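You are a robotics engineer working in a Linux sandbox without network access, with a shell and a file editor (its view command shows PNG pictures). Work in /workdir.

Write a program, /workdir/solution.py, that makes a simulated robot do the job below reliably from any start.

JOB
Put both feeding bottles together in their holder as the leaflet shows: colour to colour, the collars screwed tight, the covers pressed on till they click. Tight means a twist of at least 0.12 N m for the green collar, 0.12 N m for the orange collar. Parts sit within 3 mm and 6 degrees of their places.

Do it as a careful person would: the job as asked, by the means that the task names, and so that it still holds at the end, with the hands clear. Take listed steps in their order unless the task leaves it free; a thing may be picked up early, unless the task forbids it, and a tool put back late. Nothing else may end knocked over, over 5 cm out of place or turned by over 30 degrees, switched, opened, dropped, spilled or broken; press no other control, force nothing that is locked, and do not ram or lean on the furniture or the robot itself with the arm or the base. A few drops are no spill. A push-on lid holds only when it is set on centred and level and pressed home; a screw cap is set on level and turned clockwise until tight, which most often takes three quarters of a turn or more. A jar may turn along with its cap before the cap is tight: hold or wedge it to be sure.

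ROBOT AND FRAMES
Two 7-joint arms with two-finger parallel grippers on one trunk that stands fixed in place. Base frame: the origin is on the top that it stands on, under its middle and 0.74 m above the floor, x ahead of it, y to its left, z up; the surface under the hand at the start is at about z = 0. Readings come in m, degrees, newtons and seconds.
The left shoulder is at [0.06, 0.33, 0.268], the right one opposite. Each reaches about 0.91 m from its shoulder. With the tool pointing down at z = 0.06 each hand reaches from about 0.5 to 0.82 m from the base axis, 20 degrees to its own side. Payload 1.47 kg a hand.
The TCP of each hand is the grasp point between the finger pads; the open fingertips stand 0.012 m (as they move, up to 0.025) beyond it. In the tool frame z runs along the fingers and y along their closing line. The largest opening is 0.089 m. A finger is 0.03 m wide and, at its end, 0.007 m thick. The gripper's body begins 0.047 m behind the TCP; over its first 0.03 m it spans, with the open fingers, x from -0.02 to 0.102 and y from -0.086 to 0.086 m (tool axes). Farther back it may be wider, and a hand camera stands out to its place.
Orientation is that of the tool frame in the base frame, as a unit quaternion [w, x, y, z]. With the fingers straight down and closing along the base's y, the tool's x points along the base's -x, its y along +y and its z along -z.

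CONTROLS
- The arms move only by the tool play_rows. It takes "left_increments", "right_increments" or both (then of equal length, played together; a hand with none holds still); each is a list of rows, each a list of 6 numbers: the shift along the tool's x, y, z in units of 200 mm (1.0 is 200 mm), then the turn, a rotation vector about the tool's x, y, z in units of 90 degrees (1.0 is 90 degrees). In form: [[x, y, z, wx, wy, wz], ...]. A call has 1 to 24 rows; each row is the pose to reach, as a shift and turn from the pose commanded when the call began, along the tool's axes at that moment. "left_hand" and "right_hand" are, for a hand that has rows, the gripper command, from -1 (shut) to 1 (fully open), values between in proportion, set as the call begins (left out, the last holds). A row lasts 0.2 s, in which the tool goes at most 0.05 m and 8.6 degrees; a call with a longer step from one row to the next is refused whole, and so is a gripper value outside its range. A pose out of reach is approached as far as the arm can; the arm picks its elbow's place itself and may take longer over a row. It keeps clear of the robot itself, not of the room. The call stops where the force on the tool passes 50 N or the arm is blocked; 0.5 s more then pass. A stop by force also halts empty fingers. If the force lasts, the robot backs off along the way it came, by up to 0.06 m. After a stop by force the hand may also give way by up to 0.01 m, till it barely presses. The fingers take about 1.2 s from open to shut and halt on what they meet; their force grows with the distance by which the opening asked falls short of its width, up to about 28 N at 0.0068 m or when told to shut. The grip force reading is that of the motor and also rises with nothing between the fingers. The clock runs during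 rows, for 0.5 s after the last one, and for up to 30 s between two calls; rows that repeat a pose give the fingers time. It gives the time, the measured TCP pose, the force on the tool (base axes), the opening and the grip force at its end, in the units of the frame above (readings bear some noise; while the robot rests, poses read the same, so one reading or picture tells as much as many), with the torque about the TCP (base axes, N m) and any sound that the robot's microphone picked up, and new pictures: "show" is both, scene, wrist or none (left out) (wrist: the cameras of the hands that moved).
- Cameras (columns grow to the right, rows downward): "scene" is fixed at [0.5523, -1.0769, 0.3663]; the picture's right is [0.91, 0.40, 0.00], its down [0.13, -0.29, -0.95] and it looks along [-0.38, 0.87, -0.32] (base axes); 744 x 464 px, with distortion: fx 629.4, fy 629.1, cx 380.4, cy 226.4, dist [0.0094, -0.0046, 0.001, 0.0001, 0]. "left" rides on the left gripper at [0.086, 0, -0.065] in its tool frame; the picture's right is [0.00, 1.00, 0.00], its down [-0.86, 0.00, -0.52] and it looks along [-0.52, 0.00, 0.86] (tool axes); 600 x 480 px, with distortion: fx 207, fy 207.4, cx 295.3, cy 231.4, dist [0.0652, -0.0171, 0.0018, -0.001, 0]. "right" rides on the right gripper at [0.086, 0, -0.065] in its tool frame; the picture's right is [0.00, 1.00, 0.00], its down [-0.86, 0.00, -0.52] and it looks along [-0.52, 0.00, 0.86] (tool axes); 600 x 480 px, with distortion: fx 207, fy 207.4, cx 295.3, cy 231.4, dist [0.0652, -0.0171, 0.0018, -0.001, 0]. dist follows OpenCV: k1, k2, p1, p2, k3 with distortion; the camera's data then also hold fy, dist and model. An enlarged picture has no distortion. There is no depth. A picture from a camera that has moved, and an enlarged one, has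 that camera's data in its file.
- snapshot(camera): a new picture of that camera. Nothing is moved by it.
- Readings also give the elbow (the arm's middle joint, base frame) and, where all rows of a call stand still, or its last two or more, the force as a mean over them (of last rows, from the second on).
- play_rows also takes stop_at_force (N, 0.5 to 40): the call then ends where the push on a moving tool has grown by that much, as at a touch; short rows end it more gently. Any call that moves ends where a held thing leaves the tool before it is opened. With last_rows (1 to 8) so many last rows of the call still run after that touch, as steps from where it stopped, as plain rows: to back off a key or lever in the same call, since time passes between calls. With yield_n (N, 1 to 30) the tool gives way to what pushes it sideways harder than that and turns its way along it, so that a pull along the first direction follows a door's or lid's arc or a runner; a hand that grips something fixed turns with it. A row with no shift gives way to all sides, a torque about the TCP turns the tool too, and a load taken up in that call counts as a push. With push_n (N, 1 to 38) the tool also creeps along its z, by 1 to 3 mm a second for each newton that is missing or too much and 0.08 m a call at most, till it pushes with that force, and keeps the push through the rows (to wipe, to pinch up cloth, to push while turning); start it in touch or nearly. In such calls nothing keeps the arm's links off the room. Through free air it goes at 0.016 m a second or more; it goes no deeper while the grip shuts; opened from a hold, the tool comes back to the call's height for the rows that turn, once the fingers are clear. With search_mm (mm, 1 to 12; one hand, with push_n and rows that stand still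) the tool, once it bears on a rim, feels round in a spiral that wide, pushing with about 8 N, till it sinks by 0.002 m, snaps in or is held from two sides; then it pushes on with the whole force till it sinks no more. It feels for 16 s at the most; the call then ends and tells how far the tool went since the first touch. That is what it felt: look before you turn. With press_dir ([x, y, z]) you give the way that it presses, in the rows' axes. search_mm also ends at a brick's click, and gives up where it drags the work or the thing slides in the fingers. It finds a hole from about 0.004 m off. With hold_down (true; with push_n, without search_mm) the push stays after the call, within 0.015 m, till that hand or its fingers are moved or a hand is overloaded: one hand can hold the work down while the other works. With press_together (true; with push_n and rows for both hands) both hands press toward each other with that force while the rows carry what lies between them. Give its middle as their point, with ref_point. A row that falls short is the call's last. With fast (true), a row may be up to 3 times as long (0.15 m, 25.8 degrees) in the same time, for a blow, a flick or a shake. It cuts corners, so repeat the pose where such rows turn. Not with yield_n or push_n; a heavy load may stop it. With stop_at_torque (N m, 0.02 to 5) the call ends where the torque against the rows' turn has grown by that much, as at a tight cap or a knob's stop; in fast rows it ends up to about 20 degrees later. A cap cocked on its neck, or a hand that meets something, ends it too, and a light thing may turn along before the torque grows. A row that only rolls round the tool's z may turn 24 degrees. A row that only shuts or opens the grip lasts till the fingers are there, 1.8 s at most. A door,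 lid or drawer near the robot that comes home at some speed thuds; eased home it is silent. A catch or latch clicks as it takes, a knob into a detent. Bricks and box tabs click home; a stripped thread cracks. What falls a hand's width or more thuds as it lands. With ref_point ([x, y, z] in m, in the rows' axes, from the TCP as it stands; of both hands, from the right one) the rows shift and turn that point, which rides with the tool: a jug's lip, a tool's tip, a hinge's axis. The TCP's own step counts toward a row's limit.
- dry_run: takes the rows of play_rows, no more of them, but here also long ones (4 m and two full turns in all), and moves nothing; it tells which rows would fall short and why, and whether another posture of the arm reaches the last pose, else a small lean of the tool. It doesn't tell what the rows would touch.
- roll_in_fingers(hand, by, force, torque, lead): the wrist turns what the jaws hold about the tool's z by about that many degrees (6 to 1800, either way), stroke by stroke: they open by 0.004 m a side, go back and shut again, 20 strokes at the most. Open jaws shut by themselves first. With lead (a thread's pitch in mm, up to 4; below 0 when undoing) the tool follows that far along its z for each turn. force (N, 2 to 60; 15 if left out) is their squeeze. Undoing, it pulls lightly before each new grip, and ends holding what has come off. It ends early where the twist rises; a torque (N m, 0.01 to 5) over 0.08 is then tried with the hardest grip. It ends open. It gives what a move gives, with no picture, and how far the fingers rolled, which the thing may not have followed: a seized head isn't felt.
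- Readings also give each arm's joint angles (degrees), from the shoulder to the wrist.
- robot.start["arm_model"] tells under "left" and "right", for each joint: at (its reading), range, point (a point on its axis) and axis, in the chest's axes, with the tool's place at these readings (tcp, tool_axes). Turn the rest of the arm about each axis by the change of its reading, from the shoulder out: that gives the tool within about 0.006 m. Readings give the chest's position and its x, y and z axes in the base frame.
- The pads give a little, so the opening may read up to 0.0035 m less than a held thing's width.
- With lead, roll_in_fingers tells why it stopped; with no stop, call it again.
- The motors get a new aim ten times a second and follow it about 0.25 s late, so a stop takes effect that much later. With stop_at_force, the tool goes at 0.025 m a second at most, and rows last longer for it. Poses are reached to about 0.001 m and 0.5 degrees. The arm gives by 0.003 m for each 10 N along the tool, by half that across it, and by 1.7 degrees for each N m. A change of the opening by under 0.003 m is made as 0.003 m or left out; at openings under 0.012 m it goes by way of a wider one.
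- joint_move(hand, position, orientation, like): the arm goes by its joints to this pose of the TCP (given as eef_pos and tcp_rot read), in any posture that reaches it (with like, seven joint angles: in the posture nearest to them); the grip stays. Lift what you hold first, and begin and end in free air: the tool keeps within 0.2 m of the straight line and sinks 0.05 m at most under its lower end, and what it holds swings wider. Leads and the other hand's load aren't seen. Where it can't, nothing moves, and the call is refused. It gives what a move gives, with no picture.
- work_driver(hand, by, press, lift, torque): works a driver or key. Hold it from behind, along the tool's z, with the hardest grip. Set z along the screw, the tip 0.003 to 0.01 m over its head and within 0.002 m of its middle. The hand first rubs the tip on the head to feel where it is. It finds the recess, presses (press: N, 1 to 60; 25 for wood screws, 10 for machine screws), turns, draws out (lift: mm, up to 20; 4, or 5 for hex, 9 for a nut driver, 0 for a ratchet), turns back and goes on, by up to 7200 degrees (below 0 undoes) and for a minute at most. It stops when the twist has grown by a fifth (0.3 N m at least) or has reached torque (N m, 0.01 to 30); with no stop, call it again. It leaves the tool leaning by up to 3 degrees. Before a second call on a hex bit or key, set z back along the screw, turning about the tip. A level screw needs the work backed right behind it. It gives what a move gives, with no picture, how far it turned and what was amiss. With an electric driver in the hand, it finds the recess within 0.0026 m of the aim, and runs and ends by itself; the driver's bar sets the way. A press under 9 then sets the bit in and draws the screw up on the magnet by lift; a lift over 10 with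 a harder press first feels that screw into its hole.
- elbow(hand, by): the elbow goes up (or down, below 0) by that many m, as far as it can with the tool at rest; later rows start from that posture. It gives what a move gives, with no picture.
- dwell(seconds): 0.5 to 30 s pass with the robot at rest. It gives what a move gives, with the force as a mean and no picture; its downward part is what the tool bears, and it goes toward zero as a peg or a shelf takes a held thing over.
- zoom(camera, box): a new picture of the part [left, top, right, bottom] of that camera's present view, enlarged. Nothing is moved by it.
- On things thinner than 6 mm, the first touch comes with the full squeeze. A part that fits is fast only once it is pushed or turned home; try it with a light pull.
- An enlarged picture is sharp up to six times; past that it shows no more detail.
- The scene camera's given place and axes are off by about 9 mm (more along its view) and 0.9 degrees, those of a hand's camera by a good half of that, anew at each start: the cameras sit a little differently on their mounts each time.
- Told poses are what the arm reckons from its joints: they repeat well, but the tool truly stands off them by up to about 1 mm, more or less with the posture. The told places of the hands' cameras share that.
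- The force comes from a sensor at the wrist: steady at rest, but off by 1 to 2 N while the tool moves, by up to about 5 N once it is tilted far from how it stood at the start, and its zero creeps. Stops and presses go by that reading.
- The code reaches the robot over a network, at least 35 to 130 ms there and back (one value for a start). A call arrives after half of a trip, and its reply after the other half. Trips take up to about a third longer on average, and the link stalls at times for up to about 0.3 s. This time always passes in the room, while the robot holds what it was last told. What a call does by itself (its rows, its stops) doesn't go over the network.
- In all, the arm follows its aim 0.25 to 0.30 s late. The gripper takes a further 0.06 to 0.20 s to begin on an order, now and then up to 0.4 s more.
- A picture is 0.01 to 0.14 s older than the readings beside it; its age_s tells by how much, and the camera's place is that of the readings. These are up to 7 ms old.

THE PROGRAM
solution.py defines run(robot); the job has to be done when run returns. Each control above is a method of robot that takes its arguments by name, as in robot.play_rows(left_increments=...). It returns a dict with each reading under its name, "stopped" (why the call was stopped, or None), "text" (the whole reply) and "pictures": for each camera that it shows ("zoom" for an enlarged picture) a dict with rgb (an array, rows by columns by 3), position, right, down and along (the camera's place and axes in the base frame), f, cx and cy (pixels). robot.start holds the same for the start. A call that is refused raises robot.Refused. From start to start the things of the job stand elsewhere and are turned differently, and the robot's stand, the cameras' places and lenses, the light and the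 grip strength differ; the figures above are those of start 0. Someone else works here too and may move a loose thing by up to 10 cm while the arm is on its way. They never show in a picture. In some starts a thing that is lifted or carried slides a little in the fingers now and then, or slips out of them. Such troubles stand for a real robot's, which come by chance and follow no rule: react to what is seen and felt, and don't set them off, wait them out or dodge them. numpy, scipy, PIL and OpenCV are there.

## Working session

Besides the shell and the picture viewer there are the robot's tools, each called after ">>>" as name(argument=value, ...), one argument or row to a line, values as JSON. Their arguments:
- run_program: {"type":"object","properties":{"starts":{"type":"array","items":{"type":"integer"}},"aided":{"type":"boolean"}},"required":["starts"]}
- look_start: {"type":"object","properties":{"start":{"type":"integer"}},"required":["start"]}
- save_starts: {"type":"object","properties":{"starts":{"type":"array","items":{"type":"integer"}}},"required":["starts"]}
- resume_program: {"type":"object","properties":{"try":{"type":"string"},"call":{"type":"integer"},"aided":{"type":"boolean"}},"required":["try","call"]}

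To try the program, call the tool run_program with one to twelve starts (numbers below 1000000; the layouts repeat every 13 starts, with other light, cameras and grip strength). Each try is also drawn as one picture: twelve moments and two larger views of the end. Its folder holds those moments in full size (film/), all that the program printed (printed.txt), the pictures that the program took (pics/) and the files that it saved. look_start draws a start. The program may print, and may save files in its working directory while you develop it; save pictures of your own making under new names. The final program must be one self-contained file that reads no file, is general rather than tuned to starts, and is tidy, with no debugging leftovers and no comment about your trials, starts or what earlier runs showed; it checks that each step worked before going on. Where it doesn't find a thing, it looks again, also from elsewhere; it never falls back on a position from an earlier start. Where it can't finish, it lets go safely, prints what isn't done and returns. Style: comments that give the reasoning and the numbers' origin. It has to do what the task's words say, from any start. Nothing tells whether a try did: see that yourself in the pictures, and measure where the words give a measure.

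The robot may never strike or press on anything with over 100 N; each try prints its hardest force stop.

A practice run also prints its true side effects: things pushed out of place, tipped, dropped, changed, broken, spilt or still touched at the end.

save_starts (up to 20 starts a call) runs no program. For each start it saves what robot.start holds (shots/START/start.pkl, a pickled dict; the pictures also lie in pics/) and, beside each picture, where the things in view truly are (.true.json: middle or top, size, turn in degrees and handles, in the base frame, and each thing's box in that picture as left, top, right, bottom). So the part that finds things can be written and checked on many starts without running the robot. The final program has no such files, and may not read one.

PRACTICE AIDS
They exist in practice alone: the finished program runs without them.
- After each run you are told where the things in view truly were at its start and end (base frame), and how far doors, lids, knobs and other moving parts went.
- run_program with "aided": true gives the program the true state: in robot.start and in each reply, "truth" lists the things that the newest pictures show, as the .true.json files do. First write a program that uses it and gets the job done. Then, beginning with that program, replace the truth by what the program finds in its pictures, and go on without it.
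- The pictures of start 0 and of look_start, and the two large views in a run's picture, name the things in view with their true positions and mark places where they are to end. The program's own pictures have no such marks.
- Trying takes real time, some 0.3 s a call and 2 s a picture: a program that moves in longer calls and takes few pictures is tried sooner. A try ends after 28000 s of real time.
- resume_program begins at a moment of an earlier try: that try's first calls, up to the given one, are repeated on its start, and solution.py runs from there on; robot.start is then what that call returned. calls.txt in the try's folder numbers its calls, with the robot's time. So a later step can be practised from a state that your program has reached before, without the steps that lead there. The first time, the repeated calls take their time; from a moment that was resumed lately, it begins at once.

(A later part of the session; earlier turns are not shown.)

```bash
cd /workdir; cat src/g_handle.py src/h_fasten.py src/i_run.py
```

```text
# ---------------------------------------------------------------- picking and placing

def tipped(tilt):
    return pose_of(np.zeros(3), turn([0, tilt, 0]))


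class Handler(Scout):
    """Picks parts up, sets them down and sets them in their places."""

    def __init__(self, robot):
        super().__init__(robot)
        self.outline = None     # of the held part, as it looked when it was gripped
        self.exact = False      # whether the hold is known well enough to set the part in its place

    def seat_of(self, part):
        """Where the part is to go, and how far over that it waits for a look at what is below."""
        below = [other for other in self.room.stack(part.colour) if other is not part]
        top = max(other.position[2] + other.solid.height for other in below)
        # The camera has to see past the part in the hand.
        gap = {BOTTLES: 0.065, TEATS: 0.045}.get(part.kind, 0.03)
        return at_height(below[-1].position, part.kind.seat), top + gap - part.kind.seat

    def seat_hold(self, part, hold):
        """The hold at which the part is let go: fingers round a vent's flange must stop over the bottle's rim."""
        lowest = part.kind.seat + apply(hold, hand_points(part.kind.width)[:12])[:, 2].min()
        return raised(hold, max(RIM + 0.002 - lowest, 0)) if part.kind is VENTS else hold

    def seat_yaw(self, part, hold):
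        seat, wait = self.seat_of(part)
        but = self.room.stack(part.colour)[1:] + [part]
        return self.choose_yaw(seat, self.seat_hold(part, hold), wait, part.kind.width + 0.016, but)

    def lower(self, pose, guarded, force, pushes=1):
        """Down to the pose, the last stretch slowly and ending at a touch. Returns how far it stayed above.

        A part that grazes a chamfer nudges what is below into line, so it may be given more than one push.
        """
        start = self.arm.pose()
        height = start[2, 3] - pose[2, 3]
        if height > guarded + 0.005:
            self.arm.move([raised(pose, height - 0.005), raised(pose, guarded)], length=0.03)
        for _ in range(pushes):
            stopped = self.arm.play([pose], length=0.005, stop_at_force=force)["stopped"]
            if stopped and "force" not in stopped:
                raise Trouble(stopped)
            short = self.arm.pose()[2, 3] - pose[2, 3]
            if short < 0.003 or not stopped or self.arm.state["right_ft_force"][2] > 2 * force:
                break
        return short

    def look_in_hand(self):
        solid = self.held.solid
        middle = apply(self.arm.pose() @ np.linalg.inv(self.hold), solid.height / 2 * UP)
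        return self.arm.look_closely(middle, max(2 * solid.radius, solid.height) + 0.035)

    def close_on(self, part, width):
        """Grips the part where it is known to be."""
        kind = part.kind
        self.arm.grip(max(width, 0.0265) - kind.gives if kind.gives else 0)
        if not width - 0.007 < self.arm.opening < width + 0.008:
            raise Trouble(f"the fingers missed the {part}")
        self.held, part.pose = part, None

    def pick_standing(self, part):
        kind = part.kind
        opening = 2 * part.solid.radius + 0.02
        # The part keeps its lean in the fingers, so the lean has to suit both ends of the way.
        choice = None
        for margin, lean in ((m, lean) for m in (0.005, 0.001) for lean in LEANS):
            hold = kind.hold(lean)
            rise = max(HOVER - part.position[2] - hold[2, 3], part.solid.height - kind.tips + 0.03)
            yaw = self.choose_yaw(part.position, hold, rise, opening - 0.01 * (margin < 0.005), [part], margin)
            if yaw is not None:
                self.exact = self.seat_yaw(part, hold) is not None
                if self.exact or choice is None:
                    choice = hold, rise, yaw, opening - 0.01 * (margin < 0.005)
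                if self.exact:
                    break
        if choice is None:
            raise Trouble(f"no way to take the {part}")
        hold, rise, yaw, opening = choice
        self.travel(raised(hand_at(part.position, yaw, hold), rise), opening)
        self.measure(part)
        if self.lower(hand_at(part.position, yaw, hold), part.solid.height - kind.tips + 0.01, 6) > 0.002:
            raise Trouble(f"the fingers met something at the {part}")
        self.measure(part, 0.008)
        # Closing centres the part between the pads; along them it stays where it was seen.
        standing = hand_at(part.position, yaw, np.eye(4))
        self.close_on(part, 2 * part.solid.radius if kind is not TEATS else 0.0265)
        self.hold = hold
        view = self.look_in_hand()
        self.hold = np.linalg.inv(standing) @ view.tool
        self.hold[1, 3] = 0
        self.outline = Outline(view, part.solid, view.tool @ np.linalg.inv(self.hold))

    def check_hold(self):
        """Sees whether the part has slid or swung in the fingers since it was gripped, and takes that in."""
        view, kind = self.look_in_hand(), self.held.kind
        pose = view.tool @ np.linalg.inv(self.hold)
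        slides = np.arange(-0.002, 0.016, 0.00025)
        scores = edge_score([view], self.outline, pose, -slides[:, None] * UP)
        best = (scores - 5 * np.abs(slides)).argmax()
        # Between flat pads a part can only shift in their plane and swing about the line they close on.
        pivot, line = pose_of((kind.tips + 0.008) * UP), np.arange(-0.014, 0.0141, 0.001)
        shifts = np.array([(x, 0, z) for x in line for z in line]) @ pose[:3, :3].T
        tries = []
        for swing in range(-24, 25, 4):
            swung = pose @ pivot @ tipped(swing) @ np.linalg.inv(pivot)
            found = edge_score([view], self.outline, swung, shifts, 0.7 * MM) - 3 * np.linalg.norm(shifts, axis=1)
            tries.append((found.max() - abs(swing) / 300, pose_of(shifts[found.argmax()]) @ swung))
        free = fit_edges([view], self.outline, max(tries, key=lambda item: item[0])[1], [0.003, 0.001, 0.003, 1, 4, 0])
        free_score = edge_score([view], self.outline, free)[0]
        if max(free_score, scores[best]) < SEEN / 2:
            raise Trouble(f"the {self.held} is not in the fingers as it was")
        if scores[best] > 0.8 * free_score:
            self.hold = raised(self.hold, slides[best] * (abs(slides[best]) > 0.0006))
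        else:
            self.hold = np.linalg.inv(free) @ view.tool
            # One picture fixes a long part's pose well enough, but not a short one's.
            self.exact = kind in (BOTTLES, VENTS)
        return slides[best], scores[best], difference(pose, free), free_score

    def put(self, part):
        """Sets the held part in its place and lets go."""
        kind, below = part.kind, self.room.stack(part.colour)
        yaw = self.seat_yaw(part, self.hold)
        if yaw is None:
            self.exact = False
            return
        seat, wait = self.seat_of(part)
        self.travel(raised(hand_at(seat, yaw, self.hold), wait))
        self.measure(below[-1])
        self.check_hold()
        if not self.exact:
            return
        seat = self.seat_of(part)[0]
        goal = hand_at(seat, yaw, self.seat_hold(part, self.hold))
        # The slow stretch begins just over where the part first comes close to what is below.
        guarded = {BOTTLES: 0.031, VENTS: 0.02, TEATS: 0.014, COLLARS: 0.018, COVERS: 0.012}[kind]
        short = self.lower(raised(goal, -0.0005), guarded, 14 if kind is BOTTLES else 5, 3 if kind is BOTTLES else 2)
        if short > 0.0035:
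            self.arm.move([raised(self.arm.pose(), wait - short)], length=0.025)
            self.exact = kind is VENTS
            raise Trouble(f"the {part} caught {short / MM:.0f} mm above its seat")
        self.let_go(0.016, part.solid.height - kind.tips + 0.02)
        part.pose, part.placed = pose_of(seat), True
        try:
            if self.measure(part, 0.006) > 0.0025:
                raise Trouble(f"the {part} does not sit right")
        except Trouble:
            part.pose, part.placed = None, False
            self.room.move_stack(part.colour, seat)
            raise

    def let_go(self, wider, rise):
        part = self.held
        self.arm.grip(min(max(self.arm.opening, 0.0265) + wider, OPEN))
        self.held, part.astray = None, True
        self.arm.move([raised(self.arm.pose(), max(rise, 0.04))], length=0.025)

    # ------------------------------------------------------------ parts that have fallen over

    def resting(self, part, hold, tilt):
        """The hold's pose over a spot of table on which the part, so tilted, just touches; None if the hand cannot."""
        lowest = apply(tipped(tilt), part.solid.skin)[:, 2].min()
        pose = raised(tipped(tilt) @ hold, -lowest)
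        lift = max(0.003 - apply(pose, hand_points(2 * part.solid.radius + 0.02))[:, 2].min(), 0)
        # Beyond 60 degrees of lean the wrist comes down among the things on the table.
        return raised(pose, lift) if lift < 0.008 and -pose[2, 2] > 0.49 else None

    def standing_up(self, part, hold):
        """The pose for setting the part on its foot, as nearly upright as the hold allows, or None."""
        tilts = sorted(range(-part.kind.topples, part.kind.topples + 1, 2), key=abs) if part.kind is not VENTS else ()
        return next((pose for pose in (self.resting(part, hold, tilt) for tilt in tilts) if pose is not None), None)

    def lying_down(self, part, hold):
        poses = [self.resting(part, hold, sign * part.kind.lying) for sign in (-1, 1)]
        return next((pose for pose in poses if pose is not None), None)

    def grasps_of_fallen(self, part, pose):
        """Ways to take a part that lies so, best first, as (cost, tool pose, hold, whether it can be righted)."""
        kind, tilt, side = part.kind, tilt_of(pose), bearing(pose[:3, 2])
        if tilt > 172:
            frames = [(yaw, 180, 0) for yaw in range(0, 360, 20)]
        else:
            # The pads close across the axis. Taken askew, a part turns between them as they close.
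            frames = [(side + back + skew, sign * tilt, abs(skew)) for back, sign in ((0, 1), (180, -1))
                      for skew in (0, 15, -15, 30, -30)]
        waist, grasps = apply(pose, kind.waist * UP), []
        for yaw, signed, skew in frames:
            frame = pose_of(waist, turn(yaw * UP)) @ tipped(signed) @ pose_of(-kind.waist * UP)
            for lean in range(-48, 43, 6):
                hold = kind.hold(lean - signed) if tilt < 30 else kind.side_hold(lean - signed)
                lowest = apply(frame @ hold, hand_points(2 * part.solid.radius)[:12])[:, 2].min()
                if lowest < -0.002:
                    continue
                tool = raised(frame @ hold, max(0.003 - lowest, 0))
                hold = np.linalg.inv(frame) @ tool
                rights = 0 <= lean - signed <= 52 if kind is VENTS else self.standing_up(part, hold) is not None
                if rights or self.lying_down(part, hold) is not None:
                    cost = self.cost_of(tool, 0.1, 2 * part.solid.radius + 0.014, waist, [part], 0.002)
                    if cost is not None:
                        # A hold that stands the part up with little tilt left is worth a stronger lean.
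                        steep = max(abs(wrap(lean - signed)) - 36, 0) / 12 if rights else 10
                        grasps.append((cost + abs(lean) / 30 + skew / 10 + steep, tool, hold, rights))
        return sorted(grasps, key=lambda grasp: grasp[0])

    def pick_fallen(self, part):
        grasps = self.grasps_of_fallen(part, part.pose)
        righting, plain = ([grasp for grasp in grasps if grasp[3] == wanted] for wanted in (True, False))
        for _, tool, hold, rights in righting[:25] + plain[:40]:
            if self.can_reach(tool, 0.1):
                break
        else:
            raise Trouble(f"no way to take the fallen {part}")
        self.travel(raised(tool, 0.1), 2 * part.solid.radius + 0.014)
        if self.lower(tool, 2 * part.solid.radius + 0.005, 6) > 0.005:
            raise Trouble(f"the fingers met something at the fallen {part}")
        self.hold = hold @ np.linalg.inv(tool) @ self.arm.pose()
        self.close_on(part, 0.0265 if part.kind is TEATS and tilt_of(part.pose) < 30 else 2 * part.solid.radius)
        # A vent tube cannot stand, so it goes from here straight into its bottle.
        self.exact = rights and part.kind is VENTS
        if self.exact:
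            view = self.look_in_hand()
            pose = fit_edges([view], part.solid, view.tool @ np.linalg.inv(self.hold), [0.003, 0.003, 0.003, 3, 3, 0])
            self.hold, self.outline = np.linalg.inv(pose) @ view.tool, Outline(view, part.solid, pose)

    def free_spots(self):
        """Bare spots of table where the arm moves freely, the roomy and near ones first."""
        bare = self.survey.likeness([("table", 0, 0, 44, 1)], 0)
        spots = []
        for spot in (BASE + r * heading(a) for r in np.arange(0.22, 0.56, 0.04) for a in range(-48, 100, 8)):
            cell = tuple(np.round((spot[:2] - GRID[0, 0]) / CELL).astype(int))
            room = self.room.clearance(np.array([spot + 0.1 * UP, spot]))
            if bare[cell] > 0.85 and room > 0.045:
                spots.append((apart(spot, self.arm.pose()[:3, 3]) - 3 * min(room, 0.11), spot))
        return [spot for _, spot in sorted(spots, key=lambda item: item[0])]

    def set_down(self, part):
        """Stands the held part on a free spot; where the hold does not allow that, lays it there ready for it."""
        pose = self.standing_up(part, self.hold)
        stands = pose is not None
        pose = pose if stands else self.lying_down(part, self.hold)
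        if pose is None:
            raise Trouble(f"the {part} cannot be set down as it is held")
        pose = pose_of(-at_height(apply(pose @ np.linalg.inv(self.hold), part.solid.height / 2 * UP), 0)) @ pose
        opening, options = 2 * part.solid.radius + 0.02, []
        for rank, spot in enumerate(self.free_spots()[:12]):
            for yaw in bearing(spot - BASE) + np.arange(-120, 121, 30):
                tool = hand_at(spot, yaw, pose)
                cost = self.cost_of(tool, 0.1, opening, spot, [], 0.01)
                if cost is not None and self.room.clearance(apply(tool @ np.linalg.inv(self.hold), part.solid.skin)) > 0.02:
                    options.append((cost + rank / 10, tool))
        for _, tool in sorted(options, key=lambda option: option[0])[:30]:
            if self.can_reach(tool, 0.1) and (stands or any(
                    grasp[3] and self.can_reach(grasp[1], 0.1)
                    for grasp in self.grasps_of_fallen(part, tool @ np.linalg.inv(self.hold))[:3])):
                break
        else:
            raise Trouble(f"no free spot for the {part}")
        self.travel(raised(tool, 0.035))
        self.lower(raised(tool, -0.002), 0.02, 4)
        left = apply(self.arm.pose() @ np.linalg.inv(self.hold), part.kind.anchors[-1] * UP)
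        self.let_go(0.024, 0.1)
        if not self.inspect(part, left):
            raise Trouble(f"the {part} is not where it was set down")


# ---------------------------------------------------------------- screwing and pressing

class Fitter(Handler):
    """Fastens the parts that have been set on."""

    def choose_sweep(self, collar, opening):
        """A hold on the collar, and the yaws between which the hand can turn it in one stroke."""
        position, but = at_height(collar.position, COLLAR_TIGHT), self.room.stack(collar.colour)
        side, best = bearing(position - BASE), (0, None, 0, 0)
        for lean in LEANS[:4]:
            hold = COLLARS.hold(lean)
            poses = {twist: hand_at(position, side + twist, hold) for twist in range(-120, 121, 10)}
            way = arc(self.arm.pose(), raised(poses[0], 0.06)) + [poses[0]]
            nearer = pose_of(-0.004 * heading(side))
            if not self.arm.reaches(way):
                continue
            low, high = (next((sign * limit for limit in (120, 80, 60, 40, 20) if self.arm.reaches(
                way + [nearer @ poses[sign * twist] for twist in range(0, limit + 1, 20)])), 0) for sign in (-1, 1))
            free = [twist for twist in range(low, high + 1, 10) if self.room.clearance(
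                self.swept([poses[twist], raised(poses[twist], 0.05)], opening), but) > 0.008]
            for first in free:
                for last in free:
                    span = first - last
                    merit = span - abs(first + last) / 20 - 2 * lean
                    if 30 <= span <= 170 and merit > best[0] and all(t in free for t in range(last, first, 10)):
                        best = merit, hold, side + first, side + last
            if best[0] > 70:
                break
        if best[1] is None:
            raise Trouble(f"no room to turn the {collar}")
        return best[1:]

    def twist(self, axis):
        """The wrist's torque about the upright line through that point; clockwise turning makes it positive."""
        state = self.arm.state
        return state["right_wrist_torque"][2] + np.cross(self.arm.pose()[:3, 3] - axis, state["right_ft_force"])[2]

    def stroke(self, axis, angle, push):
        """Turns the gripped collar clockwise while pressing it down. Returns how far it turned."""
        start = self.arm.pose()
        about, count = pose_of(at_height(axis, 0)), int(np.ceil(angle / 8))
        poses = [about @ pose_of(np.zeros(3), turn(-angle * i / count * UP)) @ np.linalg.inv(about) @ start
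                 for i in range(1, count + 1)]
        # Still rows come first, so that the push has built up when the turn begins.
        self.arm.call("play_rows", right_increments=self.arm.rows([start] * min(24 - count, 6) + poses),
                      push_n=push, press_dir=(-start[2, :3]).tolist(), stop_at_torque=0.3)
        return -wrap(bearing(self.arm.pose()[:3, 0]) - bearing(start[:3, 0]))

    def screw(self, collar):
        """The bottle is held by its friction in the socket: 0.0125 N m for each newton that presses it down."""
        opening = 2 * COLLAR.radius + 0.014
        hold, first, last = self.choose_sweep(collar, opening)
        self.travel(raised(hand_at(collar.position, first, hold), 0.06), opening)
        self.measure(collar, 0.006)
        turned = 0
        for _ in range(30):
            foot = max(COLLARS.seat - THREAD_PITCH * turned / 360, COLLAR_TIGHT)
            axis = at_height(collar.position, foot)
            if turned == 0:
                if self.lower(hand_at(axis, first, hold), 0.03, 6) > 0.002:
                    raise Trouble(f"the fingers met something at the {collar}")
            self.arm.grip(0)
            firm = turned >= THREAD_TURNS
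            angle = min(first - last, 45 if firm else max(THREAD_TURNS + 5 - turned, 20))
            turned += self.stroke(axis, angle, 17 if firm else 7)
            loaded = self.twist(axis)
            self.arm.grip(opening)
            twist = loaded - self.twist(axis)
            if firm and twist > 0.17:
                break
            foot = max(COLLARS.seat - THREAD_PITCH * turned / 360, COLLAR_TIGHT)
            now = bearing(self.arm.pose()[:3, 0])
            self.arm.move([hand_at(at_height(axis, foot), yaw, hold)
                           for yaw in np.linspace(now, now + wrap(first - now), int(abs(wrap(first - now)) / 15) + 2)[1:]],
                          fast=True)
        else:
            raise Trouble(f"the {collar} does not get tight")
        collar.pose = pose_of(at_height(axis, COLLAR_TIGHT))
        self.arm.move([raised(self.arm.pose(), 0.06)], length=0.03)
        self.measure(collar, 0.006)

    def press(self, cover):
        """Presses on the cover's flat top with the shut fingertips: a grip on its sides would slide."""
        but = self.room.stack(cover.colour)
        for lean in LEANS:
            # A leaning hand touches with the fingertips' low corner.
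            corner = pose_of([-0.013 * bool(lean), 0, -fingertip(0)])
            hold = pose_of(COVER.height * UP, turn([0, lean, 0]) @ DOWN) @ corner
            yaw = self.choose_yaw(cover.position, hold, 0.04, 0, but)
            if yaw is not None:
                break
        else:
            raise Trouble(f"no way to press the {cover}")
        self.travel(raised(hand_at(cover.position, yaw, hold), 0.04), 0)
        self.measure(cover, 0.006)
        self.lower(raised(hand_at(cover.position, yaw, hold), -0.001), 0.008, 4)
        reply = self.arm.call("play_rows", right_increments=[[0] * 6] * 12, push_n=30,
                              press_dir=(-self.arm.pose()[2, :3]).tolist())
        self.arm.move([raised(self.arm.pose(), 0.05)], length=0.02)
        if "snap" not in str(reply.get("heard")):
            raise Trouble(f"the {cover} did not click")
        cover.pose = pose_of(at_height(cover.position, COVER_HOME))
        self.measure(cover, 0.006)


# ---------------------------------------------------------------- the job

class Job(Fitter):
    def prepare(self):
        """Finds the things and calibrates the camera, looking again from elsewhere if need be."""
        self.park_left_arm()
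        for attempt in range(4):
            try:
                self.look_round(12 * attempt)
                collars = [self.room.parts[COLLARS, colour] for colour in COLOURS]
                collars = [collar for collar in collars if collar.pose is not None]
                if not collars or self.room.parts[SOCKETS, "green"].pose is None:
                    raise Trouble("the holder or the collars are not to be seen")
                # The hand can circle the collar that is farthest from the arm's foot best.
                return self.calibrate_camera(max(collars, key=lambda collar: apart(collar.position, BASE)))
            except Trouble as trouble:
                last = trouble
        raise last

    def advance(self, part):
        """Does the next thing that brings the part nearer to its place."""
        if self.held:
            return self.put(part) if self.exact else self.set_down(part)
        if part.pose is None:
            self.search_for(part)
        seat = self.seat_of(part)[0]
        if tilt_of(part.pose) > 0:
            self.pick_fallen(part)
        elif apart(part.position, seat) < 0.003 and abs(part.position[2] - seat[2]) < 0.003:
            part.pose, part.placed = pose_of(at_height(part.position, seat[2])), True
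        else:
            self.pick_standing(part)

    def recover(self, part, trouble, count):
        """Gets the hand clear after a step went wrong, and looks at how things stand now."""
        if self.held and (isinstance(trouble, Dropped) or self.arm.opening < part.kind.width - 0.008):
            self.held, part.astray = None, True
        if not self.held:
            self.arm.grip(min(max(self.arm.opening, 2 * part.solid.radius + 0.014), OPEN))
            if not part.placed and count > 1:
                part.astray = True
            if part.astray and not part.placed:
                part.pose = None
        elif not self.exact and count < 3:
            return
        self.look_round(10 * (count % 3))

    def fit(self, part):
        """Brings one part into its place and fastens it, whatever happens on the way."""
        trouble, troubles = None, 0
        for _ in range(40):
            try:
                if trouble is not None:
                    failed, trouble = trouble, None
                    self.recover(part, failed, troubles)
                if not part.placed:
                    self.advance(part)
                    continue
                if part.kind is COLLARS:
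                    self.screw(part)
                if part.kind is COVERS:
                    self.press(part)
                return
            except Trouble as new:
                trouble, troubles = new, troubles + 1
                if troubles > 10:
                    break
        raise Trouble(f"{part}: {trouble or 'it could not be brought into place'}")

    def work(self):
        self.prepare()
        for kind in STEPS:
            for colour in COLOURS:
                self.fit(self.room.parts[kind, colour])
        self.go_home()


def run(robot):
    Job(robot).work()
```

```bash
cd /workdir; grep -n "" runs/019_start40/log.txt | cut -c1-260 | head -190
```

```text
1:    #1 t=2.6 [] p=[ 407.4 -494.3  274.8] tw=-155 ln=0.2 F=[0.2, 0.1, 0.0] T=0.0 w=88.9 g=0.0 
2:look_round  #1
3:    #2 t=3.6 [2] p=[ 407.5 -494.2  339.7] tw=-155 ln=0.1 F=[0.0, -0.1, -0.2] T=0.0 w=88.9 g=0.2 
4:    #3 t=7.2 [] p=[ 385.9 -482.8  360.1] tw=0 ln=0.2 F=[0.2, 0.1, 0.1] T=0.0 w=88.9 g=0.1 
5:    #4 t=8.2 [2, 1.0] p=[ 404.2 -490.   299.7] tw=-0 ln=0.3 F=[0.1, 0.0, 0.3] T=0.0 w=88.9 g=0.1 
6:    #6 t=10.4 [7, 1.0] p=[ 350.2 -252.3  300.8] tw=-0 ln=0.1 F=[0.2, -0.1, 0.1] T=0.0 w=88.9 g=0.1 
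7:    #8 t=11.9 [4, 1.0] p=[ 221.2 -100.4  300. ] tw=0 ln=0.3 F=[0.4, 0.1, 0.0] T=0.0 w=88.9 g=0.1 
8:    #10 t=13.4 [4, 1.0] p=[  59.9 -109.7  240.5] tw=-0 ln=0.1 F=[0.3, 0.1, 0.2] T=0.0 w=88.9 g=0.1 
9:    #12 t=15.0 [4, 1.0] p=[ -68.4 -177.9  220. ] tw=0 ln=0.3 F=[0.1, 0.2, -0.1] T=0.0 w=88.9 g=0.0 
10:  found ['socg [194, -276]', 'soco [292, -331]', 'botg [269, -113]', 'boto [430, -421]', 'veng [359, -196]', 'veno [398, -252]', 'teag [103, -171]', 'teao [246, -474]', 'colg [8, -127]', 'colo [356, -517]', 'covg [160, -111]', 'covo [530, -480]'] missing []
11:    #15 t=24.8 [16, 1.0] p=[ 284.9 -554.2  221. ] tw=122 ln=0.3 F=[0.0, 0.1, 0.0] T=0.0 w=88.9 g=0.0 
12:    #18 t=26.4 [4, 1.0] p=[ 355.8 -516.8   80. ] tw=110 ln=0.4 F=[0.1, 0.0, 0.1] T=0.01 w=88.9 g=0.0 
13:    #21 t=29.5 [11, 1.0] p=[ 290.2 -546.1  149.7] tw=11 ln=0.2 F=[0.1, 0.0, 0.0] T=0.0 w=88.9 g=0.1 
14:    #24 t=31.5 [6, 1.0] p=[ 356.1 -516.9   70.5] tw=25 ln=0.1 F=[0.0, 0.0, 0.2] T=0.0 w=88.9 g=0.1 
15:    #27 t=35.1 [14, 1.0] p=[ 355.4 -517.4   79.9] tw=-110 ln=0.0 F=[-0.1, 0.1, 0.2] T=0.0 w=88.9 g=0.0 
16:    #30 t=37.0 [5, 1.0] p=[ 358.5 -552.2  219.4] tw=-106 ln=0.2 F=[0.2, 0.0, -0.1] T=0.0 w=88.9 g=0.0 
17:  found ['socg [200, -282]', 'soco [295, -339]', 'botg [277, -118]', 'boto [436, -433]', 'veng [371, -202]', 'veno [409, -261]', 'teag [109, -172]', 'teao [247, -485]', 'colg [16, -119]', 'colo [354, -526]', 'covg [171, -110]', 'covo [532, -491]'] missing [
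18:  camera [ 7.9 -1.4 -7.6] [-0.02, -0.11, 0.76]
19:pick_standing green bottle #31
20:    #32 dry: : row 13, 14, 15 (row 13: the arm would meet the robot's body; short by 0.013 m and 131.0 degrees; another posture of th
21:    #33 dry: : row 12, 13, 14, 15 (row 12: the arm would meet the robot's body; short by 0.012 m and 121.0 degrees; another posture o
22:    #35 dry: : row 13 (row 13: joint 2, 4 at its end (1 is at the shoulder); short by 0.007 m and 0.0 degrees; another posture of the
23:    #36 dry: : row 12 (row 12: joint 2, 4 at its end (1 is at the shoulder); short by 0.007 m and 0.0 degrees; another posture of the
24:    #37 dry: : row 14 (row 14: joint 2, 4 at its end (1 is at the shoulder); short by 0.007 m and 0.0 degrees; another posture of the
25:    #38 dry: : row 11 (row 11: joint 2, 4 at its end (1 is at the shoulder); short by 0.007 m and 0.0 degrees; another posture of the
26:    #39 dry: : row 13, 14, 15 (row 13: the arm would meet the robot's body; short by 0.014 m and 171.0 degrees; another posture of th
27:    #40 dry: : row 10 (row 10: joint 2, 4 at its end (1 is at the shoulder); short by 0.007 m and 0.0 degrees; another posture of the
28:    #41 dry: : row 12, 13, 14, 15 (row 12: the arm would meet the robot's body; short by 0.009 m and 137.0 degrees; another posture o
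29:    #42 dry: : row 13, 14, 15 (row 13: the arm would meet the robot's body; short by 0.013 m and 132.0 degrees; another posture of th
30:    #43 dry: : row 12, 13, 14, 15 (row 12: the arm would meet the robot's body; short by 0.012 m and 124.0 degrees; another posture o
31:    #46 t=48.4 [13, 0.62] p=[ 278.2 -118.6  164.7] tw=-15 ln=4.8 F=[0.2, -0.1, 0.0] T=0.0 w=72.0 g=0.1 
32:  measure green bottle pic12 moved=[-0.1 -0.5] score=0.71 err=[-1.8  1.   0. ] tilt=0
33:    #48 t=49.6 [2] p=[ 277.1 -118.9  146. ] tw=-15 ln=5.3 F=[0.1, -0.1, 0.0] T=0.0 w=72.0 g=0.0 
34:    #49 t=53.1 [14, 6] p=[ 278.  -118.4   79.6] tw=-15 ln=4.7 F=[0.2, -0.1, 0.2] T=0.0 w=72.0 g=0.2 
35:  measure green bottle pic13 moved=[-0.3 -0.3] score=0.68 err=[-2.   0.7  0. ] tilt=0
36:    #51 t=55.2 [1, -1.0] p=[ 278.  -118.4   79.9] tw=-15 ln=4.7 F=[0.1, -0.3, 0.5] T=0.0 w=52.0 g=27.1 
37:put green bottle #52
38:    #54 t=58.2 [10] p=[ 201.5 -281.2  178.5] tw=-0 ln=4.8 F=[0.1, 0.1, -0.5] T=0.0 w=52.0 g=27.1 
39:  measure socket of the green bottle pic15 moved=[-0.3 -0.5] score=0.68 err=[-1.3  0.6  0. ] tilt=0
40:  hold pic16 slide=0.0 s=0.61 free=[-0. -0.  0.] [ 0.  0. -0.] s=0.61 exact=True  true-mine middle (tool) [ 1.8 -0.1 -0.5] tilt 0
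41:    #57 t=60.2 [3] p=[ 200.7 -282.1  119. ] tw=-0 ln=4.8 F=[0.1, 0.1, -0.4] T=0.01 w=52.0 g=26.9 
42:    #58 t=62.5 [7, 14] p=[ 200.9 -281.7   88.1] tw=-0 ln=4.8 F=[-0.9, 0.1, 1.9] T=0.01 w=52.0 g=27.4 
43:    #59 t=63.7 [1, 0.53] p=[ 201.  -281.7   87.3] tw=-0 ln=4.8 F=[0.2, 0.0, 0.1] T=0.01 w=68.1 g=0.1 
44:    #60 t=65.2 [4] p=[ 200.4 -281.4  163.9] tw=-0 ln=4.8 F=[0.1, -0.1, -0.1] T=0.0 w=68.1 g=0.1 
45:  measure green bottle pic17 moved=[-0.5  0.8] score=0.61 err=[-1.9  0.8  0. ] tilt=0
46:pick_standing orange bottle #61
47:    #64 t=67.6 [7, 0.62] p=[ 436.3 -433.   164. ] tw=0 ln=0.2 F=[0.1, 0.2, 0.1] T=0.0 w=72.0 g=0.1 
48:  measure orange bottle pic18 moved=[-0.3 -0.2] score=0.66 err=[-1.7  0.9  0. ] tilt=0
49:    #66 t=68.8 [2] p=[ 436.  -432.7  143.8] tw=0 ln=0.3 F=[0.1, 0.0, 0.0] T=0.0 w=72.0 g=0.1 
50:    #67 t=72.2 [14, 6] p=[ 435.8 -432.7   78.3] tw=-0 ln=0.3 F=[0.1, 0.0, 0.2] T=0.0 w=72.0 g=0.0 
51:  measure orange bottle pic19 moved=[-0.   0.3] score=0.62 err=[-1.7  1.2  0. ] tilt=0
52:    #69 t=74.4 [1, -1.0] p=[ 435.8 -432.8   78.5] tw=-0 ln=0.3 F=[0.1, -0.1, 0.3] T=0.0 w=52.0 g=27.5 
53:put orange bottle #70
54:    #72 t=76.9 [8] p=[ 293.5 -339.9  177.4] tw=0 ln=0.5 F=[0.1, -0.1, -0.2] T=-0.01 w=52.0 g=27.5 
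55:  measure socket of the orange bottle pic21 moved=[-1.7 -0.5] score=0.69 err=[-1.9  0.2  0. ] tilt=0
56:  hold pic22 slide=0.0 s=0.64 free=[ 0.1 -0.   0. ] [-0. -0. -0.] s=0.64 exact=True  true-mine middle (tool) [ 1.2  0.1 -0. ] tilt 0
57:    #75 t=78.8 [3] p=[ 293.3 -338.3  117.4] tw=-0 ln=0.5 F=[0.3, 0.1, -0.3] T=0.0 w=52.0 g=27.7 
58:    #76 t=80.8 [7, 14] p=[ 292.7 -339.2   86.6] tw=-0 ln=0.3 F=[-1.0, -0.4, 2.4] T=0.0 w=52.0 g=26.7 
59:    #77 t=82.0 [1, 0.53] p=[ 292.7 -339.2   85.5] tw=-0 ln=0.3 F=[0.2, -0.2, 0.2] T=0.0 w=68.1 g=0.0 
60:    #78 t=83.4 [4] p=[ 293.  -338.9  162.7] tw=-0 ln=0.5 F=[0.0, -0.1, 0.1] T=-0.01 w=68.1 g=0.1 
61:  measure orange bottle pic23 moved=[-0.8  0.4] score=0.61 err=[-1.5  0.3  0. ] tilt=0
62:pick_standing vent tube of the green bottle #79
63:    #82 t=85.7 [6, 0.24] p=[ 371.2 -202.   162. ] tw=-45 ln=0.2 F=[-0.1, -0.3, -0.1] T=-0.01 w=54.9 g=0.0 
64:  measure vent tube of the green bottle pic24 moved=[ 0.  -0.2] score=0.54 err=[-1.3  1.1  0. ] tilt=0
65:    #84 t=86.9 [2] p=[ 370.4 -202.   143.5] tw=-45 ln=0.4 F=[0.1, 0.1, 0.1] T=0.0 w=54.9 g=0.1 
66:    #85 t=88.9 [7, 6] p=[ 370.4 -201.7  110.7] tw=-45 ln=0.5 F=[0.1, -0.1, 0.2] T=0.0 w=54.9 g=0.0 
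67:  measure vent tube of the green bottle pic25 moved=[-0.5  0.2] score=0.49 err=[-1.8  1.3  0. ] tilt=0
68:    #87 t=90.5 [1, -1.0] p=[ 370.4 -201.8  110.8] tw=-45 ln=0.5 F=[0.1, -0.2, 0.7] T=0.0 w=32.8 g=28.1 
69:put vent tube of the green bottle #88
70:    #90 t=93.8 [12] p=[ 199.5 -281.6  253.1] tw=0 ln=0.6 F=[0.1, 0.3, -0.3] T=-0.01 w=32.8 g=27.7 
71:  measure green bottle pic27 moved=[0.3 0.1] score=0.67 err=[-1.7  0.9  0. ] tilt=0
72:  hold pic28 slide=-0.2 s=0.61 free=[-0.6  0.2 -0.2] [0.  0.2 0. ] s=0.62 exact=True  true-mine middle (tool) [ 1.9 -1.  -0.1] tilt 0
73:    #93 t=95.8 [4] p=[ 198.8 -280.5  165.9] tw=-0 ln=0.5 F=[-0.1, -0.1, 0.3] T=0.0 w=32.8 g=27.5 
74:    #94 t=97.2 [4, 5] p=[ 199.4 -281.   146.3] tw=0 ln=0.5 F=[0.0, 0.0, 0.0] T=0.0 w=32.8 g=27.8 
75:    #95 t=98.5 [1, 0.1] p=[ 199.5 -281.   146.3] tw=-0 ln=0.6 F=[0.0, -0.1, 0.2] T=0.01 w=48.4 g=0.0 
76:    #96 t=99.5 [2] p=[ 198.8 -280.9  189. ] tw=-0 ln=0.6 F=[0.4, -0.1, 0.0] T=0.0 w=48.4 g=0.0 
77:  measure vent tube of the green bottle pic29 moved=[-0.5 -0.5] score=0.68 err=[-2.2  0.4  0. ] tilt=0
78:pick_standing vent tube of the orange bottle #97
79:    #100 t=101.6 [5, 0.24] p=[ 410.2 -262.7  164.2] tw=0 ln=0.5 F=[0.2, 0.0, 0.1] T=0.01 w=54.9 g=0.1 
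80:  measure vent tube of the orange bottle pic30 moved=[-0.1 -0.1] score=0.54 err=[-2.1  0.2  0. ] tilt=0
81:    #102 t=102.8 [2] p=[ 408.3 -260.4  143.1] tw=-0 ln=0.1 F=[0.2, -0.1, 0.2] T=0.0 w=54.3 g=0.0 
82:    #103 t=104.8 [7, 6] p=[ 408.9 -260.6  110.6] tw=0 ln=0.2 F=[0.0, 0.2, 0.5] T=-0.02 w=54.3 g=0.0 
83:  measure vent tube of the orange bottle pic31 moved=[-0.4 -0.1] score=0.49 err=[-2.5  0.1  0. ] tilt=0
84:    #105 t=106.6 [1, -1.0] p=[ 408.9 -260.5  111. ] tw=-0 ln=0.4 F=[0.1, 0.0, 0.7] T=0.0 w=33.3 g=27.4 
85:put vent tube of the orange bottle #106
86:    #108 t=109.1 [8] p=[ 292.6 -339.1  253.3] tw=0 ln=0.2 F=[0.3, 0.2, 0.1] T=-0.01 w=33.3 g=28.5 
87:  measure orange bottle pic33 moved=[0.1 0.2] score=0.61 err=[-1.4  0.5  0. ] tilt=0
88:  hold pic34 slide=0.0 s=0.59 free=[-0.5 -0.  -0.1] [-0.   0.2 -0. ] s=0.60 exact=True  true-mine middle (tool) [ 1.6 -0.2 -0.2] tilt 1
89:    #111 t=111.1 [4] p=[ 292.9 -337.8  165.8] tw=-0 ln=0.6 F=[-0.3, 0.2, 0.0] T=0.0 w=33.3 g=27.9 
90:    #112 t=112.5 [4, 5] p=[ 292.9 -338.6  146.1] tw=-0 ln=0.5 F=[0.3, 0.0, 0.1] T=0.0 w=33.3 g=28.2 
91:    #113 t=113.7 [1, 0.11] p=[ 292.7 -338.5  146. ] tw=-0 ln=0.5 F=[0.1, 0.0, 0.2] T=0.0 w=48.9 g=0.0 
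92:    #114 t=114.8 [2] p=[ 292.4 -338.5  189.5] tw=-0 ln=0.6 F=[0.1, -0.1, 0.2] T=-0.01 w=48.9 g=0.2 
93:  measure vent tube of the orange bottle pic35 moved=[ 0.2 -0.6] score=0.69 err=[-1.2 -0.1  0. ] tilt=0
94:pick_standing teat of the green bottle #115
95:    #116 dry: : row 6, 7 (row 6: joint 2, 4 at its end (1 is at the shoulder); short by 0.021 m and 0.0 degrees; another posture of th
96:    #117 dry: : row 7, 8 (row 7: joint 2, 4 at its end (1 is at the shoulder); short by 0.021 m and 0.0 degrees; another posture of th
97:    #118 dry: : row 7, 8 (row 7: joint 2, 4 at its end (1 is at the shoulder); short by 0.021 m and 0.0 degrees; another posture of th
98:    #119 dry: : row 8, 9 (row 8: joint 2, 4 at its end (1 is at the shoulder); short by 0.021 m and 0.0 degrees; another posture of th
99:    #120 dry: : row 9, 10 (row 9: joint 2, 4 at its end (1 is at the shoulder); short by 0.021 m and 0.0 degrees; another posture of t
100:    #121 dry: : row 8, 9 (row 8: joint 2, 4 at its end (1 is at the shoulder); short by 0.021 m and 0.0 degrees; another posture of th
101:    #122 dry: : row 9, 10 (row 9: joint 2, 4 at its end (1 is at the shoulder); short by 0.021 m and 0.0 degrees; another posture of t
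102:    #125 t=117.9 [6, 0.24] p=[ 110.6 -171.8  149.9] tw=0 ln=4.9 F=[0.1, -0.3, 0.2] T=-0.01 w=54.9 g=0.2 
103:  measure teat of the green bottle pic36 moved=[ 0.6 -1.2] score=0.77 err=[-0.9 -0.4  0. ] tilt=0
104:    #127 t=119.5 [4] p=[ 109.6 -172.4   77.4] tw=-0 ln=5.4 F=[0.2, -0.1, 0.2] T=-0.01 w=54.9 g=0.0 
105:    #128 t=122.6 [10, 6] p=[ 110.2 -172.9   30.5] tw=0 ln=5.0 F=[0.0, -0.2, 0.2] T=0.0 w=54.9 g=0.1 
106:  measure teat of the green bottle pic37 moved=[-0.3 -0.3] score=0.64 err=[-1.2 -0.7  0. ] tilt=0
107:    #130 t=124.2 [1, -0.48] p=[ 110.2 -172.9   30.5] tw=0 ln=5.0 F=[0.0, -0.1, 0.2] T=0.0 w=23.9 g=2.8 
108:put teat of the green bottle #131
109:    #133 t=128.0 [14] p=[ 199.7 -281.8  207.9] tw=0 ln=4.7 F=[0.1, 0.1, -0.1] T=0.0 w=23.9 g=2.5 
110:  measure vent tube of the green bottle pic39 moved=[ 0.3 -0.1] score=0.66 err=[-1.9  0.4  0. ] tilt=0
111:  hold pic40 slide=-0.2 s=0.68 free=[ 0.3 -0.1  0.2] [-0.1 -0.5  0. ] s=0.69 exact=True  true-mine middle (tool) [ 2.  -0.6 -1.1] tilt 0
112:    #136 t=129.7 [3] p=[ 201.  -280.6  166.9] tw=-0 ln=5.0 F=[0.0, 0.0, 0.3] T=0.0 w=23.9 g=2.8 
113:    #137 t=131.0 [3, 5] p=[ 201.2 -280.6  158.8] tw=-0 ln=4.8 F=[0.1, -0.2, 0.0] T=0.0 w=24.4 g=3.6 ['stopped in row 3 (right hand): the force on the tool changed by as much as was asked; the commanded pose now l']
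114:    #138 t=132.2 [2, 5] p=[ 200.6 -281.2  156.9] tw=-0 ln=5.0 F=[0.2, -0.2, 0.1] T=0.0 w=24.4 g=3.6 ['stopped in row 2 (right hand): the force on the tool changed by as much as was asked; the commanded pose now l']
115:    #139 t=133.4 [3] p=[ 200.9 -280.8  208.5] tw=-0 ln=4.9 F=[0.2, 0.1, -0.4] T=0.01 w=24.4 g=3.9 
116:  TROUBLE the teat of the green bottle caught 4 mm above its seat
117:set_down teat of the green bottle #139
118:    #141 t=136.2 [8] p=[ 260.2 -162.6   64.3] tw=0 ln=5.3 F=[-0.2, -0.2, 0.2] T=0.01 w=24.4 g=3.1 
119:    #142 t=137.2 [2] p=[ 259.9 -162.7   48.7] tw=-0 ln=5.1 F=[0.0, -0.2, 0.2] T=0.0 w=24.4 g=3.1 
120:    #143 t=139.2 [5, 4] p=[ 260.9 -162.    29. ] tw=0 ln=4.6 F=[0.1, -0.5, 0.4] T=0.0 w=24.4 g=3.3 ['stopped in row 5 (right hand): the force on the tool changed by as much as was asked; the commanded pose now l']
121:    #144 t=140.6 [1, 0.13] p=[ 260.9 -162.    29. ] tw=0 ln=4.6 F=[0.1, -0.2, 0.1] T=0.0 w=49.9 g=0.0 
122:    #145 t=142.2 [5] p=[ 260.3 -160.7  129.4] tw=-0 ln=4.5 F=[0.2, 0.0, -0.2] T=0.0 w=49.9 g=0.0 
123:    #147 t=144.4 [7, 1.0] p=[ 260.5 -162.7  199.5] tw=70 ln=0.2 F=[0.1, 0.0, 0.0] T=-0.01 w=88.9 g=0.2 
124:    #150 t=147.4 [11, 1.0] p=[ 260.3 -162.7  199.7] tw=-70 ln=0.2 F=[0.2, -0.3, 0.1] T=-0.01 w=88.9 g=0.1 
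125:  inspect teat of the green bottle pics[41, 42] at [ 259.8 -162.9   10.6] -> mid [ 259.3 -161.7   21.8] tilt 0 to -162 s=0.77 4s true [ 260. -162.   21.] tilt 0
126:pick_standing teat of the green bottle #151
127:    #154 t=153.2 [6, 0.24] p=[ 258.8 -161.9  150.3] tw=0 ln=0.3 F=[0.1, -0.1, 0.2] T=0.0 w=54.9 g=0.1 
128:  measure teat of the green bottle pic43 moved=[-0.5 -0. ] score=0.79 err=[-1.2  0.2  0. ] tilt=0
129:    #156 t=154.8 [4] p=[ 258.8 -162.4   76.6] tw=0 ln=0.5 F=[0.1, -0.1, 0.3] T=0.0 w=54.9 g=0.0 
130:    #157 t=157.4 [10, 6] p=[ 259.1 -161.1   29.1] tw=-0 ln=0.3 F=[0.1, -0.2, 0.2] T=-0.01 w=54.9 g=0.0 
131:  measure teat of the green bottle pic44 moved=[-0.1 -0.2] score=0.66 err=[-1.3  0.   0. ] tilt=0
132:    #159 t=159.1 [1, -0.48] p=[ 259.3 -161.2   29.1] tw=-0 ln=0.3 F=[0.0, -0.4, 0.8] T=-0.01 w=23.9 g=3.5 
133:put teat of the green bottle #160
134:    #162 t=161.9 [10] p=[ 200.  -281.1  207. ] tw=-0 ln=0.5 F=[0.1, 0.0, -0.2] T=0.01 w=23.9 g=1.9 
135:  measure vent tube of the green bottle pic46 moved=[ 4.7 10.3] score=0.39 err=[-0.2  3.7  0. ] tilt=7
136:  hold pic47 slide=-0.2 s=0.75 free=[-0.   0.1 -0. ] [ 0.1 -0.3 -0. ] s=0.74 exact=True  true-mine middle (tool) [0.7 0.9 0.7] tilt 0
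137:    #165 t=163.7 [3] p=[ 204.6 -271.5  164.5] tw=-3 ln=0.3 F=[0.1, -0.3, 0.2] T=-0.01 w=23.9 g=2.2 
138:    #166 t=164.9 DROP at p=[ 205.4 -271.6  158.3] w=25.5 heard=None
139:  TROUBLE the part slipped out of the fingers
140:    #167 t=166.2 [1, 0.1] p=[ 205.4 -271.6  158.3] tw=-3 ln=0.5 F=[0.1, -0.3, 0.1] T=-0.01 w=49.1 g=0.1 
141:look_round  #167
142:    #168 t=167.8 [5] p=[ 204.6 -272.1  340.4] tw=-3 ln=0.6 F=[-0.1, -0.1, -0.1] T=-0.01 w=49.1 g=0.1 
143:    #169 t=170.8 [] p=[ 386.4 -483.1  360.3] tw=0 ln=0.2 F=[-0.1, -0.2, 0.0] T=0.0 w=49.1 g=0.1 
144:    #170 t=172.5 [5, 1.0] p=[ 364.  -633.4  299. ] tw=-0 ln=0.3 F=[0.1, 0.0, 0.2] T=-0.01 w=88.9 g=0.0 
145:    #172 t=174.6 [7, 1.0] p=[ 407.9 -360.1  301.2] tw=-0 ln=0.2 F=[0.1, -0.2, -0.1] T=-0.01 w=88.9 g=0.0 
146:    #174 t=176.7 [7, 1.0] p=[ 329.8 -140.7  300.8] tw=0 ln=0.3 F=[0.1, -0.3, 0.1] T=0.0 w=88.9 g=0.1 
147:    #176 t=178.4 [5, 1.0] p=[152.4 -76.8 238.8] tw=-0 ln=0.2 F=[0.1, -0.2, -0.1] T=0.0 w=88.9 g=0.1 
148:    #178 t=179.8 [4, 1.0] p=[  3.5 -84.3 223.8] tw=0 ln=0.3 F=[0.2, -0.4, 0.0] T=0.0 w=88.9 g=0.0 ["right hand out of reach, approached as far as the arm can: row 3 (row 3: the arm would meet the robot's body; "]
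149:  found ['socg [204, -271]', 'soco [293, -339]', 'teao [247, -485]', 'colg [16, -119]', 'colo [354, -526]', 'covg [171, -110]', 'covo [532, -491]'] missing ['teat of the green bottle']
150:search_for teat of the green bottle #179
151:    #181 t=185.4 [14, 1.0] p=[ 127.5 -607.9  197.9] tw=70 ln=0.2 F=[0.3, -0.3, 0.0] T=-0.01 w=88.9 g=0.1 
152:    #184 t=188.4 [11, 1.0] p=[ 128.2 -608.   199.5] tw=-70 ln=0.0 F=[0.1, -0.4, 0.0] T=0.0 w=88.9 g=0.0 
153:  inspect teat of the green bottle pics[53, 54] at [ 128. -608.   10.] -> mid [ 121.5 -613.4   21.1] tilt 47 to 94 s=0.05 119s true [ 247. -487.   21.] tilt 0
154:    #187 t=221.5 [11, 1.0] p=[ 147.6 -639.9  200.3] tw=70 ln=0.3 F=[0.1, 0.1, 0.1] T=-0.01 w=88.9 g=0.0 
155:    #190 t=224.8 [11, 1.0] p=[ 148.  -640.3  200. ] tw=-70 ln=0.3 F=[0.2, -0.1, -0.1] T=-0.01 w=88.9 g=0.1 
156:  inspect teat of the green bottle pics[55, 56] at [ 148. -640.   10.] -> mid [ 150.  -636.9   23.7] tilt 81 to -136 s=0.09 3s true [ 247. -487.   21.] tilt 0
157:    #193 t=231.3 [11, 1.0] p=[ 156.  -583.9  200. ] tw=70 ln=0.1 F=[0.1, -0.3, 0.0] T=-0.01 w=88.9 g=0.1 
158:    #196 t=234.3 [11, 1.0] p=[ 156.5 -583.9  199.4] tw=-70 ln=0.3 F=[0.2, -0.2, 0.1] T=0.0 w=88.9 g=0.2 
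159:  inspect teat of the green bottle pics[57, 58] at [ 156. -584.   10.] -> mid [ 159.8 -577.7   10.7] tilt 114 to -135 s=0.14 4s true [ 247. -487.   21.] tilt 0
160:    #199 t=241.2 [11, 1.0] p=[ 176.1 -667.7  200.7] tw=70 ln=0.3 F=[0.3, -0.1, 0.0] T=0.0 w=88.9 g=0.1 
161:    #202 t=244.2 [11, 1.0] p=[ 175.7 -668.1  199.8] tw=-70 ln=0.4 F=[0.2, -0.1, 0.0] T=0.0 w=88.9 g=0.1 
162:  inspect teat of the green bottle pics[59, 60] at [ 176. -668.   10.] -> mid [ 179.5 -661.4   12.9] tilt 82 to -139 s=0.07 4s true [ 247. -487.   21.] tilt 0
163:  TROUBLE the teat of the green bottle is nowhere to be seen
164:    #204 t=249.3 [1, 1.0] p=[ 175.6 -668.1  199.9] tw=-70 ln=0.4 F=[0.1, -0.1, 0.1] T=0.0 w=88.9 g=0.1 
165:look_round  #204
166:    #205 t=250.7 [4] p=[ 175.4 -667.9  339.9] tw=-70 ln=0.5 F=[0.1, -0.2, -0.2] T=-0.01 w=88.9 g=0.1 
167:    #206 t=253.1 [] p=[ 386.5 -481.8  360.5] tw=-0 ln=0.1 F=[0.1, -0.3, 0.0] T=-0.01 w=88.9 g=0.1 
168:    #207 t=254.2 [2, 1.0] p=[ 404.4 -491.1  299.2] tw=-0 ln=0.2 F=[0.3, -0.1, 0.1] T=0.0 w=88.9 g=0.0 
169:    #209 t=256.3 [7, 1.0] p=[ 349.1 -251.8  299.4] tw=0 ln=0.5 F=[0.3, -0.3, 0.1] T=-0.01 w=88.9 g=0.1 
170:    #211 t=257.8 [4, 1.0] p=[ 220.9 -100.8  300.5] tw=-0 ln=0.1 F=[0.3, -0.3, 0.2] T=-0.01 w=88.9 g=0.1 
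171:    #213 t=259.4 [4, 1.0] p=[  61.  -110.3  240.9] tw=0 ln=0.5 F=[0.3, -0.1, -0.1] T=0.0 w=88.9 g=0.1 
172:    #215 t=260.9 [4, 1.0] p=[ -69.  -176.6  220. ] tw=0 ln=0.3 F=[0.3, -0.2, 0.3] T=0.01 w=88.9 g=0.1 
173:  found ['socg [204, -271]', 'soco [293, -339]', 'teao [247, -485]', 'colg [16, -119]', 'colo [354, -526]', 'covg [171, -110]', 'covo [532, -491]'] missing ['teat of the green bottle']
174:search_for teat of the green bottle #216
175:    #218 t=266.4 [9, 1.0] p=[-200.8 -275.5  200.5] tw=70 ln=0.1 F=[-0.2, -0.4, 0.3] T=-0.01 w=88.9 g=0.0 
176:    #221 t=269.4 [11, 1.0] p=[-199.9 -275.2  199.3] tw=-70 ln=0.3 F=[0.2, -0.1, 0.1] T=0.0 w=88.9 g=0.1 
177:  inspect teat of the green bottle pics[66, 67] at [-200. -276.   10.] -> mid [-208.6 -283.3   19.1] tilt 74 to -131 s=0.06 4s true [ 201. -283.  144.] tilt 0
178:    #224 t=276.4 [11, 1.0] p=[-200.4 -240.5  200.2] tw=70 ln=0.0 F=[0.2, -0.4, 0.1] T=-0.01 w=88.9 g=0.0 
179:    #227 t=279.4 [11, 1.0] p=[-200.  -239.7  200.2] tw=-70 ln=0.4 F=[0.1, -0.3, -0.1] T=0.0 w=88.9 g=0.2 
180:  inspect teat of the green bottle pics[68, 69] at [-200. -240.   10.] -> mid [-205.4 -250.5   28.8] tilt 38 to -50 s=0.06 4s true [ 201. -283.  144.] tilt 0
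181:    #230 t=286.9 [13, 1.0] p=[-126.1 -399.9  200.1] tw=70 ln=0.4 F=[0.0, 0.0, -0.1] T=0.0 w=88.9 g=0.2 
182:    #233 t=290.3 [11, 1.0] p=[-127.3 -400.4  200.4] tw=-71 ln=0.3 F=[0.2, -0.2, 0.0] T=0.0 w=88.9 g=0.0 
183:  inspect teat of the green bottle pics[70, 71] at [ -84. -384.   10.] -> mid [ -87.  -392.3    6.3] tilt 92 to 47 s=0.07 4s true [ 201. -283.  144.] tilt 0
184:    #236 t=297.2 [12, 1.0] p=[-138.7 -354.6  199.6] tw=70 ln=0.3 F=[0.2, -0.4, 0.0] T=0.0 w=88.9 g=0.0 
185:    #239 t=300.3 [11, 1.0] p=[-138.4 -355.2  200.5] tw=-70 ln=0.3 F=[0.2, -0.2, 0.0] T=0.0 w=88.9 g=0.1 
186:  inspect teat of the green bottle pics[72, 73] at [ -84. -348.   10.] -> mid [ -74.4 -346.4    5.4] tilt 120 to -135 s=0.12 4s true [ 201. -283.  144.] tilt 0
187:  TROUBLE the teat of the green bottle is nowhere to be seen
188:    #241 t=304.9 [1, 1.0] p=[-138.3 -355.2  200.5] tw=-70 ln=0.2 F=[0.3, -0.2, -0.1] T=0.0 w=88.9 g=0.0 
189:look_round  #241
190:    #242 t=306.4 [4] p=[-138.7 -354.5  340.5] tw=-70 ln=0.2 F=[0.1, -0.1, -0.1] T=-0.01 w=88.9 g=0.2 
```

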